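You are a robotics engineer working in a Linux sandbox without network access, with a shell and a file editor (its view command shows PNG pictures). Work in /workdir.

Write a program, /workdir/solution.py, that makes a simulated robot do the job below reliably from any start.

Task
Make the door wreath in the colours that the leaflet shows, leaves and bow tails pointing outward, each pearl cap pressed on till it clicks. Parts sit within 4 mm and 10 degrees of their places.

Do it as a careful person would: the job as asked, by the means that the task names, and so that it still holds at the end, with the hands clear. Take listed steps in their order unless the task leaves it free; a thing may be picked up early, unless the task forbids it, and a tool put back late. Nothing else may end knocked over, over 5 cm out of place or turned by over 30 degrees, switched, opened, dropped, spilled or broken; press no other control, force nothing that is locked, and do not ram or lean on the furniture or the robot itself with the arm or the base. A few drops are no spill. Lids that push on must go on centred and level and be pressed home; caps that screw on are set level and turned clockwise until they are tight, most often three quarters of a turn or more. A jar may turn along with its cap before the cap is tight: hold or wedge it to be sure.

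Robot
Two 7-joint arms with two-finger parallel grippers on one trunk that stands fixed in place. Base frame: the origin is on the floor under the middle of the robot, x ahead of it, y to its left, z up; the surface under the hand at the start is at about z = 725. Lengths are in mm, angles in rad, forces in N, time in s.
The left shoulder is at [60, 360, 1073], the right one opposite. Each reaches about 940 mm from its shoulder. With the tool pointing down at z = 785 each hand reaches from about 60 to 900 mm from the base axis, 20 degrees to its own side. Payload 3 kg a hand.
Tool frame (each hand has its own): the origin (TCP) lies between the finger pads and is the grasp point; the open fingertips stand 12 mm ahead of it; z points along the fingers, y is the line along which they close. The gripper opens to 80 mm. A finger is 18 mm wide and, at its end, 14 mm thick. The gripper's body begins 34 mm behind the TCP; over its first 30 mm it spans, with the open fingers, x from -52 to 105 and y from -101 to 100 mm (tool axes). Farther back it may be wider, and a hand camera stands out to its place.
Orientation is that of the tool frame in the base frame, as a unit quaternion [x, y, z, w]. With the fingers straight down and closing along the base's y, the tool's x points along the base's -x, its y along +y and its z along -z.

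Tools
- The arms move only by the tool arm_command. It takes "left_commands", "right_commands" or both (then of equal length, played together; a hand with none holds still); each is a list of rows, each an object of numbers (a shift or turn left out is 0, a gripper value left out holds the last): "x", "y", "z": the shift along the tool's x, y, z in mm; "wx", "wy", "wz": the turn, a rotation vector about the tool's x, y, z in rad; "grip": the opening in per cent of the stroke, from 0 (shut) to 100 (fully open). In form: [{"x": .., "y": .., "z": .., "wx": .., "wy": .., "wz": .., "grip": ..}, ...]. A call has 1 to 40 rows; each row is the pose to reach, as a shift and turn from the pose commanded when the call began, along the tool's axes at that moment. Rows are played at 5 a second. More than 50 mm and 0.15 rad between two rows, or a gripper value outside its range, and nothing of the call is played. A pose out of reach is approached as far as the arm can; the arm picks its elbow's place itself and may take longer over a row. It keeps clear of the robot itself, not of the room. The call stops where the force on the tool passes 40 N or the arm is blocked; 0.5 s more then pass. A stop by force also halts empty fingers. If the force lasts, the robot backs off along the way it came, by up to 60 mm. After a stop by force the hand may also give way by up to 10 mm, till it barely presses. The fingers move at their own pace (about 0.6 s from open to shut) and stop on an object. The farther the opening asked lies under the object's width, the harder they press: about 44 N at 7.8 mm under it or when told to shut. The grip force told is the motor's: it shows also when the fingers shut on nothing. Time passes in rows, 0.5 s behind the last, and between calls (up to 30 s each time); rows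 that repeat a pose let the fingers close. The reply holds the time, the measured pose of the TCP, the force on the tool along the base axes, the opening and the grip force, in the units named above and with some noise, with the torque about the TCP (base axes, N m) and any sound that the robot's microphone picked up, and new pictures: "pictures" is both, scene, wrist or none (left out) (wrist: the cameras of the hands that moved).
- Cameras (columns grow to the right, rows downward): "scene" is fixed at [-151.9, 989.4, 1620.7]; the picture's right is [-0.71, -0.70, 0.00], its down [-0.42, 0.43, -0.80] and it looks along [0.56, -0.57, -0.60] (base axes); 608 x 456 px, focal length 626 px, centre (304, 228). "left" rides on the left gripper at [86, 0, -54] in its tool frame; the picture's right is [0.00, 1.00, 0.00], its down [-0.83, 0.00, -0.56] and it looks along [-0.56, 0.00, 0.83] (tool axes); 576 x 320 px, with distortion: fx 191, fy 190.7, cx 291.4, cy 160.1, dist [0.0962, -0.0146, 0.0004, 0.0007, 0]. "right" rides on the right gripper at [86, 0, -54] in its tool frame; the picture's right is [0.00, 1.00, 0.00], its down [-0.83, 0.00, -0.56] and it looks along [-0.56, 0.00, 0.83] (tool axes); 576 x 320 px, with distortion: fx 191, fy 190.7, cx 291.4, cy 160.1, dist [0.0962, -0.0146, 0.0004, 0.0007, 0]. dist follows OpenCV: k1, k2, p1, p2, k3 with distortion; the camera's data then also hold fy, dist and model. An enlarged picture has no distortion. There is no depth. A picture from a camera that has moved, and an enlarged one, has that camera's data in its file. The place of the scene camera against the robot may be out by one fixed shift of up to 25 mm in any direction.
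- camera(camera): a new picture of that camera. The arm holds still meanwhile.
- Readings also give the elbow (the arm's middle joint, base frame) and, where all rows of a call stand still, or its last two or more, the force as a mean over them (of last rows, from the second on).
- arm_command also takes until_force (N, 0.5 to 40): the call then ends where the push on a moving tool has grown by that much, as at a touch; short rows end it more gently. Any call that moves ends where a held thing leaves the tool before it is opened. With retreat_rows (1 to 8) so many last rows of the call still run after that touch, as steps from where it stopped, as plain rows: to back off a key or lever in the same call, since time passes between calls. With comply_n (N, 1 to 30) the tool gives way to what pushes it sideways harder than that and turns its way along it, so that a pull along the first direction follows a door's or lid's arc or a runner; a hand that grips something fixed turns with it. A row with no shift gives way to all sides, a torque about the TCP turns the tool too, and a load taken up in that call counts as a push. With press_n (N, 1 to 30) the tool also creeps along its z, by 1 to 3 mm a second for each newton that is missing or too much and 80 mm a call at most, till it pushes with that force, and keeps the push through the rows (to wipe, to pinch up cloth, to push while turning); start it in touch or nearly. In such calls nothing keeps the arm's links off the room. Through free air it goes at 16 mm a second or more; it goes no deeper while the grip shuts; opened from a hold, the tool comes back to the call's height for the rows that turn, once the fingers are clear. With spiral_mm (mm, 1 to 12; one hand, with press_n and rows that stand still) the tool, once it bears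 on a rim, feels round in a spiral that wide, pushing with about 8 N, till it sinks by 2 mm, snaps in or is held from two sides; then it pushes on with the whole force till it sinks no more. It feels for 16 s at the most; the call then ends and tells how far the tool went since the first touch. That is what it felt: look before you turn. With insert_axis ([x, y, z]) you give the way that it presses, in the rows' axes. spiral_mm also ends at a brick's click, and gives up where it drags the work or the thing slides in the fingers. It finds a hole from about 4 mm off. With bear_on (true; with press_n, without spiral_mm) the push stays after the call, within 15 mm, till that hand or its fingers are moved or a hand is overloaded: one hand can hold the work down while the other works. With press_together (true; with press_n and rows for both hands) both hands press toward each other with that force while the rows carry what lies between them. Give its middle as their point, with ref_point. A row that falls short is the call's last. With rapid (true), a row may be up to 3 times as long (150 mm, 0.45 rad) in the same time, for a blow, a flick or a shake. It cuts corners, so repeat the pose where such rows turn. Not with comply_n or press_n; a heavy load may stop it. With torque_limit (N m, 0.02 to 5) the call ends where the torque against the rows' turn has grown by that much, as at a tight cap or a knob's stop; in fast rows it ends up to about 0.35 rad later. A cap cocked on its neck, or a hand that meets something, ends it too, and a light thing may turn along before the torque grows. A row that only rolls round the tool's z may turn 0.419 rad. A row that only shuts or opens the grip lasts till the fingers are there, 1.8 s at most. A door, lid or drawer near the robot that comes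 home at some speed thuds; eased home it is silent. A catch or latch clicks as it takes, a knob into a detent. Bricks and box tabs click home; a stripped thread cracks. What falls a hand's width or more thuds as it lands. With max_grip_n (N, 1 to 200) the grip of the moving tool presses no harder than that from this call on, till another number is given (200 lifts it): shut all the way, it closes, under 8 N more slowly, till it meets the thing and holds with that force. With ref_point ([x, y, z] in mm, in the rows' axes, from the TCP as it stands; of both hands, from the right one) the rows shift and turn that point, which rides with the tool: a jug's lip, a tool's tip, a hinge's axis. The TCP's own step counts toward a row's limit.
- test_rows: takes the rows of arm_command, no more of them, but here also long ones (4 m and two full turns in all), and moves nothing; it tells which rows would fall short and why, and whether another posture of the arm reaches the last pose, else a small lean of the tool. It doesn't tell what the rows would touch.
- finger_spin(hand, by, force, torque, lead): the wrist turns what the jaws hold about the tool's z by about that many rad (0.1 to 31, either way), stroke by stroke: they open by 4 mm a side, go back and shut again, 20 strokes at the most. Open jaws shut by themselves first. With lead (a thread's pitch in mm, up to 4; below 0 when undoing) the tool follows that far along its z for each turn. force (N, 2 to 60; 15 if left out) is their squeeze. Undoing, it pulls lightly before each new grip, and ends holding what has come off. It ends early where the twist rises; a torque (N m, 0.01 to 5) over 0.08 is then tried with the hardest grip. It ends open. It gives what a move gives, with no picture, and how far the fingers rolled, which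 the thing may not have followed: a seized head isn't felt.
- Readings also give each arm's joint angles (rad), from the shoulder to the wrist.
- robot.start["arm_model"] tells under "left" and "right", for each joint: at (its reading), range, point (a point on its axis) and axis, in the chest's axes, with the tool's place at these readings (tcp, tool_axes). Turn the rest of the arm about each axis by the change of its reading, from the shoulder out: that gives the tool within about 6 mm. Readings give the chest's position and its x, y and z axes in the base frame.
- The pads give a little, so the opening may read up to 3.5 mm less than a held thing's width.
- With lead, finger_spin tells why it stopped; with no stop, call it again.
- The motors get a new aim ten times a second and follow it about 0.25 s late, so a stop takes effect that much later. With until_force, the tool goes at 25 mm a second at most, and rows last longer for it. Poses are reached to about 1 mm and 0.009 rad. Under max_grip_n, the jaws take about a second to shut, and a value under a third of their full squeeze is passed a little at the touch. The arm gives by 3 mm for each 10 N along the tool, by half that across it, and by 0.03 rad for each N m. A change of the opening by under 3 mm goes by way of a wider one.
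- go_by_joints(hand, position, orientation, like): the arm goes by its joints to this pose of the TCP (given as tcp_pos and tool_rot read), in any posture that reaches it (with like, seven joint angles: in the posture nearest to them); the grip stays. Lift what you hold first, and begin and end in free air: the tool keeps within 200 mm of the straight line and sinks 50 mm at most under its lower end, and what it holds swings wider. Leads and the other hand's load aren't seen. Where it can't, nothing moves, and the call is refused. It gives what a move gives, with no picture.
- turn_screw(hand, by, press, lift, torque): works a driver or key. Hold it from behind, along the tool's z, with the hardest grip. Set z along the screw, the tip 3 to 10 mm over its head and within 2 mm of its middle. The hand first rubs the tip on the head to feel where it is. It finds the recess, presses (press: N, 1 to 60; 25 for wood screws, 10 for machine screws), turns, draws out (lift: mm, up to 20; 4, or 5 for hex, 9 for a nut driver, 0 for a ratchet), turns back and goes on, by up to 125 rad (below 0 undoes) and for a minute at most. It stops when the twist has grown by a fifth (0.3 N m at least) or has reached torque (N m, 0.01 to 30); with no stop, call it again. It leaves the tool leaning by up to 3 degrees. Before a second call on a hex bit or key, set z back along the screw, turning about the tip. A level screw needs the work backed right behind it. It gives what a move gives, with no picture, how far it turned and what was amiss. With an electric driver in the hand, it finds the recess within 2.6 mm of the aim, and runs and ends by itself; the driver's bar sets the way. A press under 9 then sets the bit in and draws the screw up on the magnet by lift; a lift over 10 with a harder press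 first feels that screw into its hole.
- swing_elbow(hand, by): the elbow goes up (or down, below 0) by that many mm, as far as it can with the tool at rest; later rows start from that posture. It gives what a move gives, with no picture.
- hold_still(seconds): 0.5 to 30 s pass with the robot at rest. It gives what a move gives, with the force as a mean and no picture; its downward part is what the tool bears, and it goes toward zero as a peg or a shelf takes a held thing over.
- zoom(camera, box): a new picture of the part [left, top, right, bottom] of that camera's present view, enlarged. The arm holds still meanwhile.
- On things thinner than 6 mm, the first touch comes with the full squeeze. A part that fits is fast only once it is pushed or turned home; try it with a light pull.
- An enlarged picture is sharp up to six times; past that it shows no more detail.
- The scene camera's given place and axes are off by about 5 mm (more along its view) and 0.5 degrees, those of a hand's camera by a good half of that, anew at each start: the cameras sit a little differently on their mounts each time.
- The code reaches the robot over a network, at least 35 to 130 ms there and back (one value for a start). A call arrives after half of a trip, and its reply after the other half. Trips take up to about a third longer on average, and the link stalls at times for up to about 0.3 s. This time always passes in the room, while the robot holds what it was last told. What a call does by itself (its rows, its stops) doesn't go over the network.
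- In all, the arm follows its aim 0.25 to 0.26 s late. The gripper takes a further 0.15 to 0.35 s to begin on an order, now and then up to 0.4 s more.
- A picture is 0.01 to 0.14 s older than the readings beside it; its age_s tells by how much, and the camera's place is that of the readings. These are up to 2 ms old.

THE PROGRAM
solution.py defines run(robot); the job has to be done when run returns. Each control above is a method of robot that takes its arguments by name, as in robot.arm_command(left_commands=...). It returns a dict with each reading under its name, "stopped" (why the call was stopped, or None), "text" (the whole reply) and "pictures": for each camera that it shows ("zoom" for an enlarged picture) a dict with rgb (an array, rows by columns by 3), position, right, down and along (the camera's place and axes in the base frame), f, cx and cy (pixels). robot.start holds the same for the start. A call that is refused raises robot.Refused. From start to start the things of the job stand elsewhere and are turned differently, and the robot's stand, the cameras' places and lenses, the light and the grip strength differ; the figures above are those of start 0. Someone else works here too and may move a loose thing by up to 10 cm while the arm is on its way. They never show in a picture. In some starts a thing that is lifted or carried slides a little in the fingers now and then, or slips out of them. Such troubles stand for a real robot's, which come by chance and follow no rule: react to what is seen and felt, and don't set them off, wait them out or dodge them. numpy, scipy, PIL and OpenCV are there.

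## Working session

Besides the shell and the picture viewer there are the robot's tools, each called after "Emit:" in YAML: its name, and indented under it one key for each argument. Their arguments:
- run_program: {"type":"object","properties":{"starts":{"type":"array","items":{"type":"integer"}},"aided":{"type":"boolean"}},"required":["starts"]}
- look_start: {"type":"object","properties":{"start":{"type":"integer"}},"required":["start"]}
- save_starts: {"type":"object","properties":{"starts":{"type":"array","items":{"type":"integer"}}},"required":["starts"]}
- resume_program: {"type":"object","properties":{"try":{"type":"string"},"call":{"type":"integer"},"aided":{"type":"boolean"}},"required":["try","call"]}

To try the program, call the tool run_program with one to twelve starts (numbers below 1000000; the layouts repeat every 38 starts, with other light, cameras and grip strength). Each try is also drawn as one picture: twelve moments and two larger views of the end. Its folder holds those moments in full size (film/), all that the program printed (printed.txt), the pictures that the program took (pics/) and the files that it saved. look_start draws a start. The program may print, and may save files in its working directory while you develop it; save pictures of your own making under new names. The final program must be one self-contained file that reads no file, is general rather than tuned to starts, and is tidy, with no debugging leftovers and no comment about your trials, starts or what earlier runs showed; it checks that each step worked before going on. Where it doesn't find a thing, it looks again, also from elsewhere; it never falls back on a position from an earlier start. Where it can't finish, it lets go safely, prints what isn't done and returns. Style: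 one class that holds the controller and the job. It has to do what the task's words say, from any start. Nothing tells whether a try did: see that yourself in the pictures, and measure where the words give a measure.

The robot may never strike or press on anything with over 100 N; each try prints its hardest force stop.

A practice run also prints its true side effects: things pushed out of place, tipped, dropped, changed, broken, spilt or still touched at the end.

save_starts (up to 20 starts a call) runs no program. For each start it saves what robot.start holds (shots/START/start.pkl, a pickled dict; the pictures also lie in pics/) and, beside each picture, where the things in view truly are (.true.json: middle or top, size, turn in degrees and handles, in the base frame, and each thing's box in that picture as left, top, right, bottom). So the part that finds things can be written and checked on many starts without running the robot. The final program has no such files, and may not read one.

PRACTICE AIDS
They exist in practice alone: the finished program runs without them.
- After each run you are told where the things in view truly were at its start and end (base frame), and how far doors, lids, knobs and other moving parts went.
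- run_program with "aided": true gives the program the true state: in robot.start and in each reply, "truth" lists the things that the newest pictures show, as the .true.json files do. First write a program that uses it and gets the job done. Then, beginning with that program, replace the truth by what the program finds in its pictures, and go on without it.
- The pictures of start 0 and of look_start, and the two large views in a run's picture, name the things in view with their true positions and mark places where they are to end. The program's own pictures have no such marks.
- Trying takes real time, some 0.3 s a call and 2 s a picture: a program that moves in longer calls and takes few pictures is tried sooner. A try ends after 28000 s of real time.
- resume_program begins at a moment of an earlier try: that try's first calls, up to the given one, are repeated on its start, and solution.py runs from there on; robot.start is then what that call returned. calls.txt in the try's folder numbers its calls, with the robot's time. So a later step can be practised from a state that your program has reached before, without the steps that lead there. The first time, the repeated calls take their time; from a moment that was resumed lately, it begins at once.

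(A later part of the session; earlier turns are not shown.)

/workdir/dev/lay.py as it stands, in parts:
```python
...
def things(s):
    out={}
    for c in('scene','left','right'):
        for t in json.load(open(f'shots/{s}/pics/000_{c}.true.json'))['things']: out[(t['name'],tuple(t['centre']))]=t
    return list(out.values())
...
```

```bash
cd /workdir/dev/src; cat > a_head.py <<'E'
"""Assembles the door wreath that the leaflet shows.

The hand cameras survey the table and are calibrated on the ring. Each part is then located by
fitting its outline in close-up pictures, gripped, measured again in the hand, set into its place
under a force limit and checked. A part that no hand can take straight to its place is first put
down the right way up where both hands reach it.

Lengths are in mm, angles in degrees unless said otherwise, and poses are 4 x 4 matrices.
"""
from types import SimpleNamespace as Record

import cv2
import numpy as np
from scipy import ndimage
from scipy.spatial import ConvexHull
from scipy.spatial.transform import Rotation

HANDS = {"left": 1, "right": -1}
TABLE = 725.0
BOARD = 8.0
CELL = 2.0
MAP_X = np.arange(220.0, 1180.0, CELL)
MAP_Y = np.arange(-760.0, 960.0, CELL)


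def shift(x=0.0, y=0.0, z=0.0):
    pose = np.eye(4)
    pose[:3, 3] = x, y, z
    return pose


def turn(axes, *degrees):
    pose = np.eye(4)
    pose[:3, :3] = Rotation.from_euler(axes, degrees, degrees=True).as_matrix()
    return pose


def twist(step):
    """The pose for a shift and a rotation vector (rad)."""
    pose = shift(*step[:3])
    pose[:3, :3] = Rotation.from_rotvec(step[3:]).as_matrix()
    return pose


def offset(start, end):
    """The shift and rotation vector (rad) from one pose to another, in the axes of the first."""
    step = np.linalg.inv(start) @ end
    return np.r_[step[:3, 3], Rotation.from_matrix(step[:3, :3]).as_rotvec()]


def place(pose, points):
    """Carries points by a pose or by a stack of poses."""
    return points @ np.swapaxes(pose[..., :3, :3], -1, -2) + pose[..., None, :3, 3]


def tilt(pose):
    """The angle between a pose's z and the vertical."""
    return np.degrees(np.arccos(np.minimum(np.abs(pose[..., 2, 2]), 1.0)))


def grid(xs, ys, zs):
    return np.stack(np.meshgrid(xs, ys, zs), -1).reshape(-1, 3).astype(float)


def block(width, depth, bottom, top):
    return grid([-width / 2, width / 2], [-depth / 2, depth / 2], [bottom, top])


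def rounded(points, radius):
    """The convex body that surrounds the points at a distance."""
    ways = grid([-1, 0, 1], [-1, 0, 1], [-1, 0, 1])
    ways = ways / np.maximum(np.linalg.norm(ways, axis=1, keepdims=True), 1.0)
    cloud = (points[:, None] + radius * ways).reshape(-1, 3)
    return cloud[ConvexHull(cloud).vertices]


def lathe(*profile, sides=20):
    angles = np.arange(sides) * 2 * np.pi / sides
    return np.array([(r * np.cos(a), r * np.sin(a), z) for r, z in profile for a in angles])


def blade(length, stations, widths, thickness, cup=0.0, bend=0.0):
    """A leaf or petal along y: a pad with round edges."""
    points = []
    for station, width in zip(stations, widths):
        inset = thickness / 2
        along = min(station * length, length - inset)
        sag = cup * width ** 2 / 64 + bend * station ** 2
        points += [(side * max(width - inset, 0.1), along, sag) for side in (-1, 1)]
    return rounded(np.array(points), thickness / 2)


def tab(width, depth):
    return np.r_[block(width, depth, -9.6, 1), block(width - 2.6, depth - 2.6, -12, -11)]


def filled(pieces, step=2.0):
    """Points all over and inside some convex pieces."""
    points = list(pieces)
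    for piece in pieces:
        cloud = grid(*[np.arange(low + 0.3, high, step) for low, high in zip(piece.min(0), piece.max(0))])
        faces = ConvexHull(piece).equations
        points.append(cloud[(cloud @ faces[:, :3].T + faces[:, 3]).max(1) < 0])
    return np.concatenate(points)


def shape(pieces, middle, rest=0.0):
    """A part: convex pieces with z up and y outward as it sits on the wreath, and its pose at rest."""
    return Record(pieces=pieces, points=filled(pieces), middle=np.array(middle, float), rest=turn("x", rest))


def leaf_shape():
    leaf = blade(38.1, (0, 0.15, 0.35, 0.55, 0.75, 0.9, 1), (2.7, 6.1, 8.4, 8.5, 6.9, 4.6, 2.2), 5.4)
    blades = [place(shift(2 * side, 5, 2.5) @ turn("ZX", -19.6 * side, 5.7), leaf) for side in (-1, 1)]
    return shape([rounded(block(8.2, 8.1, 3, 15.2), 3), tab(10.2, 6.2)] + blades, (0, 13, 5), rest=-22.6)


def bow_shape():
    tail = [(-0.8, 7), (8.8, 7), (24.3, 39.9), (11.9, 46.1)]
    loop = [(9, 0.5), (22, 11.3), (25.6, 13.4), (28.7, 11.3), (30.1, 7.8), (30.9, 2.5)]
    pieces = [rounded(block(12.6, 10.7, 2.6, 15.0), 2.6), tab(14, 8)]
    for side in (-1, 1):
        pieces.append(np.array([(side * x, y, z) for x, y in tail for z in (0.9, 1.7)]))
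        pieces.append(np.array([(side * x, k * y, z) for x, y in loop for k in (-1, 1) for z in (0.7, 13)]))
    return shape(pieces, (0, 6, 5))


def blossom_shape():
    petal = blade(21.6, (0, 0.25, 0.45, 0.62, 0.78, 0.92, 1), (2.9, 8, 9.7, 9, 7.3, 4.3, 2), 4.7, -2.4, -3.3)
    petals = [place(turn("z", 60 * k) @ shift(0, 10, 1.3) @ turn("x", 45.7), petal) for k in range(6)]
    return shape([lathe((11.4, 0), (11.4, 9.9))] + petals, (0, 0, 8))


def pearl_shape():
    profile = (7.5, 0), (8.5, 2), (9.3, 4.5), (9.3, 7), (8.9, 10), (8.1, 13), (6.8, 15), (4.9, 16.6), (2, 18)
    return shape([lathe(*profile, sides=24)], (0, 0, 8))


def gripper_points(opening):
    """Points on the gripper in the tool frame, and how far each has to stay over things."""
    half = opening / 2
    tips = np.r_[grid(np.linspace(-9, 9, 5), half + np.linspace(0, 14.5, 4), [11.6]),
                 grid([-9, 9], half + np.linspace(0, 16, 4), [6, 0, -8]),
                 grid([-10.5, 0, 10.5], [half + 19, half + 27], [-22])]
    tips = np.r_[tips, tips * [1, -1, 1]]
    body = np.r_[grid([-21, 0, 21], np.linspace(-100, 100, 17), [-34]),
                 grid([-23, 23], np.linspace(-100, 100, 11), [-60, -95]),
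                 grid([-30, -41, -52], [-20, -7, 7, 20], [-41]), grid([-52], [-20, 0, 20], [-60, -80]),
                 [(x, y, z) for x, z in ((90, -46), (100, -57), (110, -69), (72, -58), (92, -84), (50, -78))
                  for y in (-14, 0, 14)],
                 lathe((48, -107), (55, -170), sides=10), grid([-20, 20], [-90], [-107, -135])]
    return np.r_[tips, body], np.r_[np.full(len(tips), 1.0), np.full(len(body), 6.0)]


SHAPES = {"leaf": leaf_shape(), "bow": bow_shape(), "blossom": blossom_shape(), "pearl": pearl_shape()}
KINDS = {"green": "leaf", "red": "bow", "white": "pearl", "pink": "blossom", "yellow": "blossom", "purple": "blossom"}
DOWN = turn("y", 180)
MOUNT = shift(86.3, 0, -54.4) @ turn("YZ", -34.22, 90)
E
cat > b_motion.py <<'E'
    # ---- moving the arms ----

    def call(self, name, **arguments):
        """Calls a control and keeps its readings and the sounds that it reports."""
        reply = getattr(self.robot, name)(**arguments)
        self.readings.update(reply)
        self.sounds += [line for line in reply["text"].splitlines() if line.startswith("heard")]
        return reply

    def tool(self, hand):
        pose = shift(*self.readings[hand + "_tcp_pos"])
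        pose[:3, :3] = Rotation.from_quat(self.readings[hand + "_tool_rot"]).as_matrix()
        return pose

    def joints(self, hand):
        return np.array(self.readings[hand + "_joint angles"], float)

    def opening(self, hand):
        return self.readings[hand + "_grip_width"]

    def shoulder(self, hand):
        return np.add(self.robot.start["chest position"], self.robot.start["arm_model"][hand]["point"][0])

    def arm_frames(self, hand, joints):
        """The tool poses, joint axes and joint points for a stack of joint angles."""
        model = self.robot.start["arm_model"][hand]
        rotation = np.tile(np.eye(3), (len(joints), 1, 1))
        origin = np.tile(np.array(self.robot.start["chest position"], float), (len(joints), 1))
        axes, points = [], []
        for axis, point, angle in zip(model["axis"], model["point"], (joints - model["at"]).T):
            axis = axis / np.linalg.norm(axis)
            cross, angle = np.cross(np.eye(3), axis), angle[:, None, None]
            axes.append(rotation @ axis)
            points.append(rotation @ point + origin)
            rotation = rotation @ (np.eye(3) + np.sin(angle) * cross + (1 - np.cos(angle)) * (cross @ cross))
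            origin = points[-1] - rotation @ point
        poses = np.tile(np.eye(4), (len(joints), 1, 1))
        poses[:, :3, :3] = rotation @ np.transpose(model["tool_axes"])
        poses[:, :3, 3] = rotation @ model["tcp"] + origin
        return poses, np.stack(axes, 1), np.stack(points, 1)

    def solve_arm(self, hand, poses, seed=None):
        """Joint angles for a stack of tool poses, and the strain of each posture (infinite if out of reach)."""
        low, high = np.transpose(self.robot.start["arm_model"][hand]["range"]) + [[0.08], [-0.08]]
        low[3] = 0.52
        if seed is None:
            wrist = poses[:, :3, 3] - 207 * poses[:, :3, 2] - self.shoulder(hand)
            heading = np.arctan2(wrist[:, 1], wrist[:, 0])
            azimuth = np.arctan2(-poses[:, 0, 1] - poses[:, 1, 0], poses[:, 1, 1] - poses[:, 0, 0])
            middle = (low[6] + high[6]) / 2
            joints = np.tile([0, 0.4, 0, 2, 0, 0.9, 0], (len(poses), 1))
            joints[:, 0] = -HANDS[hand] * heading
            joints[:, 6] = (HANDS[hand] * (azimuth - heading) - middle + np.pi) % (2 * np.pi) - np.pi + middle
        else:
            joints = np.broadcast_to(seed, (len(poses), 7))
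        for iteration in range(36):
            joints = np.clip(joints, low, high)
            reached, axes, points = self.arm_frames(hand, joints)
            spin = Rotation.from_matrix(poses[:, :3, :3] @ reached[:, :3, :3].transpose(0, 2, 1)).as_rotvec()
            error = np.c_[(poses - reached)[:, :3, 3] / 300, spin]
            miss = np.linalg.norm(error, axis=1)
            if miss.max() < 1e-4 and (seed is not None or iteration > 12):
                break
            jacobian = np.concatenate([np.cross(axes, reached[:, None, :3, 3] - points) / 300, axes], 2)
            damping = (0.2 * miss ** 2 + 1e-4)[:, None, None] * np.eye(6)
            inverse = jacobian @ np.linalg.inv(jacobian.transpose(0, 2, 1) @ jacobian + damping)
            relief = np.maximum(low + 0.4 - joints, 0) - np.maximum(joints - high + 0.4, 0)
            relief[:, 2:4] = joints[:, 2:4] * [-0.3, 0]
            relief *= iteration < 20 and seed is None
            error -= np.einsum("nji,nj->ni", jacobian, relief)
            step = np.einsum("nij,nj->ni", inverse, error) + relief
            joints = joints + step / np.maximum(1, np.abs(step).max(1, keepdims=True) / 0.4)
        room = np.minimum(joints - low, high - joints)
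        strain = 4 * (np.maximum(0.45 - room, 0) ** 2).sum(1) + 0.2 * joints[:, 2] ** 2 + 0.05 * joints[:, 4] ** 2
        return joints, np.where(miss < 1e-3, strain, np.inf)

    @staticmethod
    def cells(points):
        """The index of points in the maps of the table."""
        rows = np.clip(np.rint((points[..., 0] - MAP_X[0]) / CELL), 0, len(MAP_X) - 1)
        columns = np.clip(np.rint((points[..., 1] - MAP_Y[0]) / CELL), 0, len(MAP_Y) - 1)
        return rows.astype(int), columns.astype(int)

    def clearance(self, poses, opening, heights, load=None):
        """How far the gripper and what it holds stay over a height map, for a stack of tool poses."""
        points, margins = gripper_points(opening)
        if load is not None:
            points, margins = np.r_[points, load], np.r_[margins, np.ones(len(load))]
        points = place(poses, points)
        return (points[..., 2] - heights[self.cells(points)] - margins).min(-1)

    def leg_is_clear(self, hand, start, end):
        """Whether a joint move keeps the gripper, its load and the forearm off everything."""
        steps = np.linspace(0, 1, int(np.abs(end - start).max() / 0.025) + 8)[:, None]
        poses, _, points = self.arm_frames(hand, start + steps * (end - start))
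        room = self.clearance(poses, self.opening(hand), self.heights, self.loads[hand])
        needed = np.full(len(poses), 15.0)
        for index in (0, -1):
            away = np.linalg.norm(poses[:, :3, 3] - poses[index, :3, 3], axis=1)
            needed = np.minimum(needed, room[index] - 1 + 0.15 * away)
        links = np.stack([points[:, 3], (points[:, 3] + points[:, 4]) / 2, points[:, 4], points[:, 6]], 1)
        links = links[:, :, None] + lathe((0, -70), (50, -50), (70, 0), sides=6)
        return (room >= needed).all() and (links[..., 2] > self.heights[self.cells(links)]).all()

    def swing(self, hand, pose, joints=None):
        """One joint move; without joint angles, a short one in the present posture."""
        joints = self.solve_arm(hand, pose[None], self.joints(hand))[0][0] if joints is None else joints
        reply = self.call("go_by_joints", hand=hand, position=pose[:3, 3].tolist(), like=joints.tolist(),
                          orientation=Rotation.from_matrix(pose[:3, :3]).as_quat().tolist())
        self.aims[hand] = self.tool(hand) if reply["stopped"] else pose
        if reply["stopped"]:
            raise RuntimeError(f"the {hand} arm was stopped: {reply['stopped']}")

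    def travel(self, hand, pose, joints=None):
        """Takes the tool to a pose by the simplest way that is clear, the other arm being out of the way."""
        for other in HANDS:
            if other != hand and not self.parked[other]:
                self.park(other)
        self.parked[hand] = False
        self.follow_route(hand, pose, joints)

    def park(self, hand):
        self.follow_route(hand, shift(380, 540 * HANDS[hand], 1020) @ DOWN)
        self.parked[hand] = True

    def follow_route(self, hand, pose, joints=None):
        start = self.joints(hand)
        end = self.solve_arm(hand, pose[None])[0][0] if joints is None else joints
        above = []
        for posture, low in ((start, self.tool(hand)), (end, pose)):
            inward = self.shoulder(hand) - low[:3, 3]
            raised = shift(*(20 * inward[:2] / np.linalg.norm(inward[:2])), 70) @ low
            above.append(self.solve_arm(hand, raised[None], posture)[0][0])
        middle = np.r_[(start[0] + end[0]) / 2, 0, 0, 2.3, 0, 0.85, (start[6] + end[6]) / 2]
        for stations in ([], above[:1], above[1:], above, [middle], [above[0], middle, above[1]]):
            postures = [self.joints(hand)] + stations + [end]
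            if not all(self.leg_is_clear(hand, a, b) for a, b in zip(postures, postures[1:])):
                continue
            try:
                for posture in stations:
                    self.swing(hand, self.arm_frames(hand, posture[None])[0][0], posture)
                return self.swing(hand, pose, end)
            except self.robot.Refused:
                continue
        raise RuntimeError(f"no clear way for the {hand} arm")

    def slide(self, hand, pose, step=5.0, **options):
        """Moves the tool along a short straight line; tells whether the move was stopped."""
        way = offset(self.aims[hand], pose)
        count = int(np.clip(np.ceil(np.linalg.norm(way[:3]) / step), 1, 38))
        rows = [dict(zip(("x", "y", "z", "wx", "wy", "wz"), (way * min(k / count, 1)).tolist()))
                for k in range(1, count + 3)]
        stopped = self.call("arm_command", **{hand + "_commands": rows}, **options)["stopped"]
        self.aims[hand] = self.tool(hand) if stopped else pose
        return bool(stopped)

    def set_opening(self, hand, opening, **options):
        rows = [{"grip": float(np.clip(opening / 0.8, 0, 100))}] * 3
        self.call("arm_command", **{hand + "_commands": rows}, **options)

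    # ---- pictures ----

    def camera_pose(self, view):
        return view.mount @ twist(self.mount_errors[view.hand])

    def project(self, view, points):
        """Pixels and camera coordinates of points."""
        seen = place(np.linalg.inv(self.camera_pose(view)), points)
        flat = seen[..., :2] / np.maximum(seen[..., 2:], 1.0)
        if view.lens is not None:
            squared = np.minimum((flat ** 2).sum(-1, keepdims=True), 4.0)
            flat = flat * (1 + view.lens[0] * squared + view.lens[1] * squared ** 2)
        return flat * view.focus + view.centre, seen

    def make_view(self, hand, picture):
        tool = self.tool(hand)
        mount = tool @ MOUNT
        mount[:3, :3] = Rotation.from_matrix(np.transpose([picture[k] for k in ("right", "down", "along")])).as_matrix()
        mount[:3, 3] = tool[:3, 3] + mount[:3, :3] @ MOUNT[:3, :3].T @ MOUNT[:3, 3]
        return Record(hand=hand, rgb=np.asarray(picture["rgb"])[..., :3], mount=mount, tool=tool, scores={},
                      opening=self.opening(hand), lens=picture.get("dist"),
                      focus=np.array([picture["f"], picture.get("fy", picture["f"])]),
                      centre=np.array([picture["cx"], picture["cy"]]) - 0.5)

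    def settle(self):
        self.call("hold_still", seconds=0.5)

    def wide_view(self, hand):
        return self.make_view(hand, self.call("camera", camera=hand)["pictures"][hand])

    def close_view(self, hand, point, radius):
        """An enlarged picture of what lies within a radius of a point."""
        wide = self.make_view(hand, self.robot.start["pictures"][hand])
        wide.mount = self.tool(hand) @ MOUNT
        size = np.array(wide.rgb.shape[1::-1], float)
        centre, seen = self.project(wide, point[None])
        stretch = np.linalg.norm(seen) / seen[0, 2] ** 2
        half = size / 2 * np.clip(radius * wide.focus[0] * stretch / (size[1] / 2), 1 / 6, 1)
        centre = np.clip(centre[0], half, size - half)
        reply = self.call("zoom", camera=hand, box=np.r_[centre - half, centre + half].tolist())
        return self.make_view(hand, reply["pictures"]["zoom"])

    def viewpoints(self, hand, point, distances):
        """Reachable, clear tool poses from which the camera sees a point past the fingers."""
        outward = point - self.shoulder(hand)
        heading = np.degrees(np.arctan2(outward[1], outward[0]))
        eye = MOUNT[:3, 3]
        poses = np.array([shift(*point) @ turn("ZYZ", heading, -lean, roll) @ DOWN
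                          @ shift(*(distance * np.array([np.sin(angle), 0, -np.cos(angle)]) - eye))
                          for lean in (0, 15, 30) for roll in range(0, 360, 30)
                          for angle in np.radians([8, 24, 40]) for distance in distances])
        poses = poses[self.clearance(poses, 80, self.heights) > 20]
        poses = poses[np.linalg.norm(poses[:, :3, 3] - self.shoulder(hand), axis=1) < 930]
        joints, strain = self.solve_arm(hand, poses) if len(poses) else (np.zeros((0, 7)), np.zeros(0))
        rays = point - place(poses, eye[None])[:, 0]
        good = strain < 0.6
        return Record(poses=poses[good], joints=joints[good], strain=strain[good],
                      rays=rays[good] / np.linalg.norm(rays[good], axis=1, keepdims=True))
E
cat > ../collect.py <<'E'
class W:
    def __init__(self, robot):
        self.robot=robot;self.readings=dict(robot.start);self.sounds=[]
        self.aims={h:self.tool(h) for h in HANDS};self.loads=dict.fromkeys(HANDS);self.parked=dict.fromkeys(HANDS,False)
        self.mount_errors={h:np.zeros(6) for h in HANDS}
        self.heights=np.full((len(MAP_X),len(MAP_Y)),770.)
#BODY
import pickle
def run(robot):
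    w=W(robot);log=[];np.set_printoptions(suppress=True,precision=2,linewidth=200)
    T={(t['name'],tuple(t['centre'])):t for t in robot.start['truth']}.values()
    r=[t for t in T if t['name']=='wreath ring'][0];a=np.radians(r['yaw']-90)
    c=np.r_[np.array(r['centre'][:2])+13.5*np.array([np.cos(a),np.sin(a)]),745]
    def snap(tag,v): v.tag=tag;log.append(v)
    for h,ys in(('left',(540,300,60)),('right',(-180,-420))):
        for y in ys:
            for x in(380,570):
                w.travel(h,shift(x,y,950)@DOWN);w.settle();snap('survey',w.wide_view(h))
            if abs(y)>250: w.travel(h,shift(740,y,950)@DOWN);w.settle();snap('survey',w.wide_view(h))
        w.travel(h,shift(520,60 if h=='left' else -60,930)@turn('y',-40)@DOWN);w.settle();snap('leaflet',w.wide_view(h));snap('leafletz',w.close_view(h,np.array([950,60,850.]),200))
        w.heights[MAP_X>c[0]+150]=1100
        V=w.viewpoints(h,c,(200,300));used=[]
        for i in range(5):
            F=np.c_[V.rays*1.5,V.poses[:,:3,0]*.5,V.poses[:,2,3]/250]
            k=np.argmax(np.min([np.linalg.norm(F-F[j],axis=1) for j in used],0)-V.strain) if used else np.argmin(V.rays[:,2]+V.strain)
            used.append(k)
            try: w.travel(h,V.poses[k],V.joints[k])
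            except RuntimeError as e: print(e);continue
            w.settle();snap('ring',w.close_view(h,c,115))
        w.heights[:]=770
        P=[t for t in T if t is not r and (t['centre'][1]>0)==(h=='left') and (abs(t['centre'][1])>280 or t['centre'][0]<700)]
        P.sort(key=lambda t:-(t['tilt'] not in(0,23))*t['tilt']-50*(t['name'][:3] in('rib','pea')))
        for t in P[:4]:
            p=np.array(t['centre']);V=w.viewpoints(h,p,(160,220))
            if not len(V.poses): print('no view',t);continue
            k=np.argmin(V.rays[:,2]*2+V.strain+np.abs(V.joints-w.joints(h)).max(1)*.1+V.poses[:,2,3]/500)
            k2=np.argmin(np.abs(V.rays@V.rays[k]-.65)*3+V.rays[:,2]+V.strain+np.abs(V.joints-V.joints[k]).max(1)*.1+V.poses[:,2,3]/500)
            for j in(k,k2):
                try: w.travel(h,V.poses[j],V.joints[j])
                except RuntimeError as e: print(e);continue
                w.settle();snap('part',w.close_view(h,p,42));log[-1].truth=t
                e=offset(V.poses[j],w.tool(h))
                if np.linalg.norm(e[:3])>1.5: print(e)
    pickle.dump(log,open('log.pkl','wb'))
E
cd /workdir; python3 - <<'E'
s=open('dev/src/a_head.py').read()+open('dev/collect.py').read().replace('#BODY',open('dev/src/b_motion.py').read())
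open('solution.py','w').write(s)
import solution as S,pickle,numpy as np,time
np.set_printoptions(suppress=True,precision=3)
print(S.MOUNT,{k:(len(v.points),[len(p) for p in v.pieces]) for k,v in S.SHAPES.items()})
class R: start=pickle.load(open('shots/13/start.pkl','rb'))
w=S.W(R);t=time.time();V=w.viewpoints('left',np.array([900,400,740.]),(160,220));print(len(V.poses),time.time()-t)
V=w.viewpoints('right',np.array([400,-100,740.]),(160,220));print(len(V.poses),time.time()-t)
for tl in (0,15,25,35,45,55):
    P=np.array([S.shift(60+d,360,742)@S.turn('y',-tl)@S.DOWN for d in range(780,900,2)]);q,s=w.solve_arm('left',P);print(tl,780+2*np.isfinite(s).sum()-2,q[np.isfinite(s)][-1],s[np.isfinite(s)][-1])
E
```

```text
[[  0.     -0.827  -0.562  86.3  ]
 [  1.      0.     -0.      0.   ]
 [  0.     -0.562   0.827 -54.4  ]
 [  0.      0.      0.      1.   ]] {'leaf': (1346, [56, 16, 106, 106]), 'bow': (2176, [56, 16, 8, 24, 8, 24]), 'blossom': (2323, [40, 100, 100, 100, 100, 100, 100]), 'pearl': (688, [216])}
105 0.12122344970703125
91 0.22416067123413086
0 796 [-0.     1.444 -0.     0.549 -0.     1.149  0.   ] 0.9516940267027275
15 840 [-0.     1.465 -0.     0.588 -0.     0.826  0.   ] 0.8701069573339303
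25 862 [-0.     1.498 -0.     0.599 -0.     0.608  0.   ] 0.9090613172530423
35 878 [-0.     1.583 -0.     0.525 -0.     0.423  0.   ] 1.385778798052316
45 884 [-0.     1.633 -0.     0.527 -0.     0.196  0.   ] 1.5447453274888299
55 866 [ 0.     1.63  -0.     0.639  0.    -0.087  0.   ] 1.1897890783844582
```

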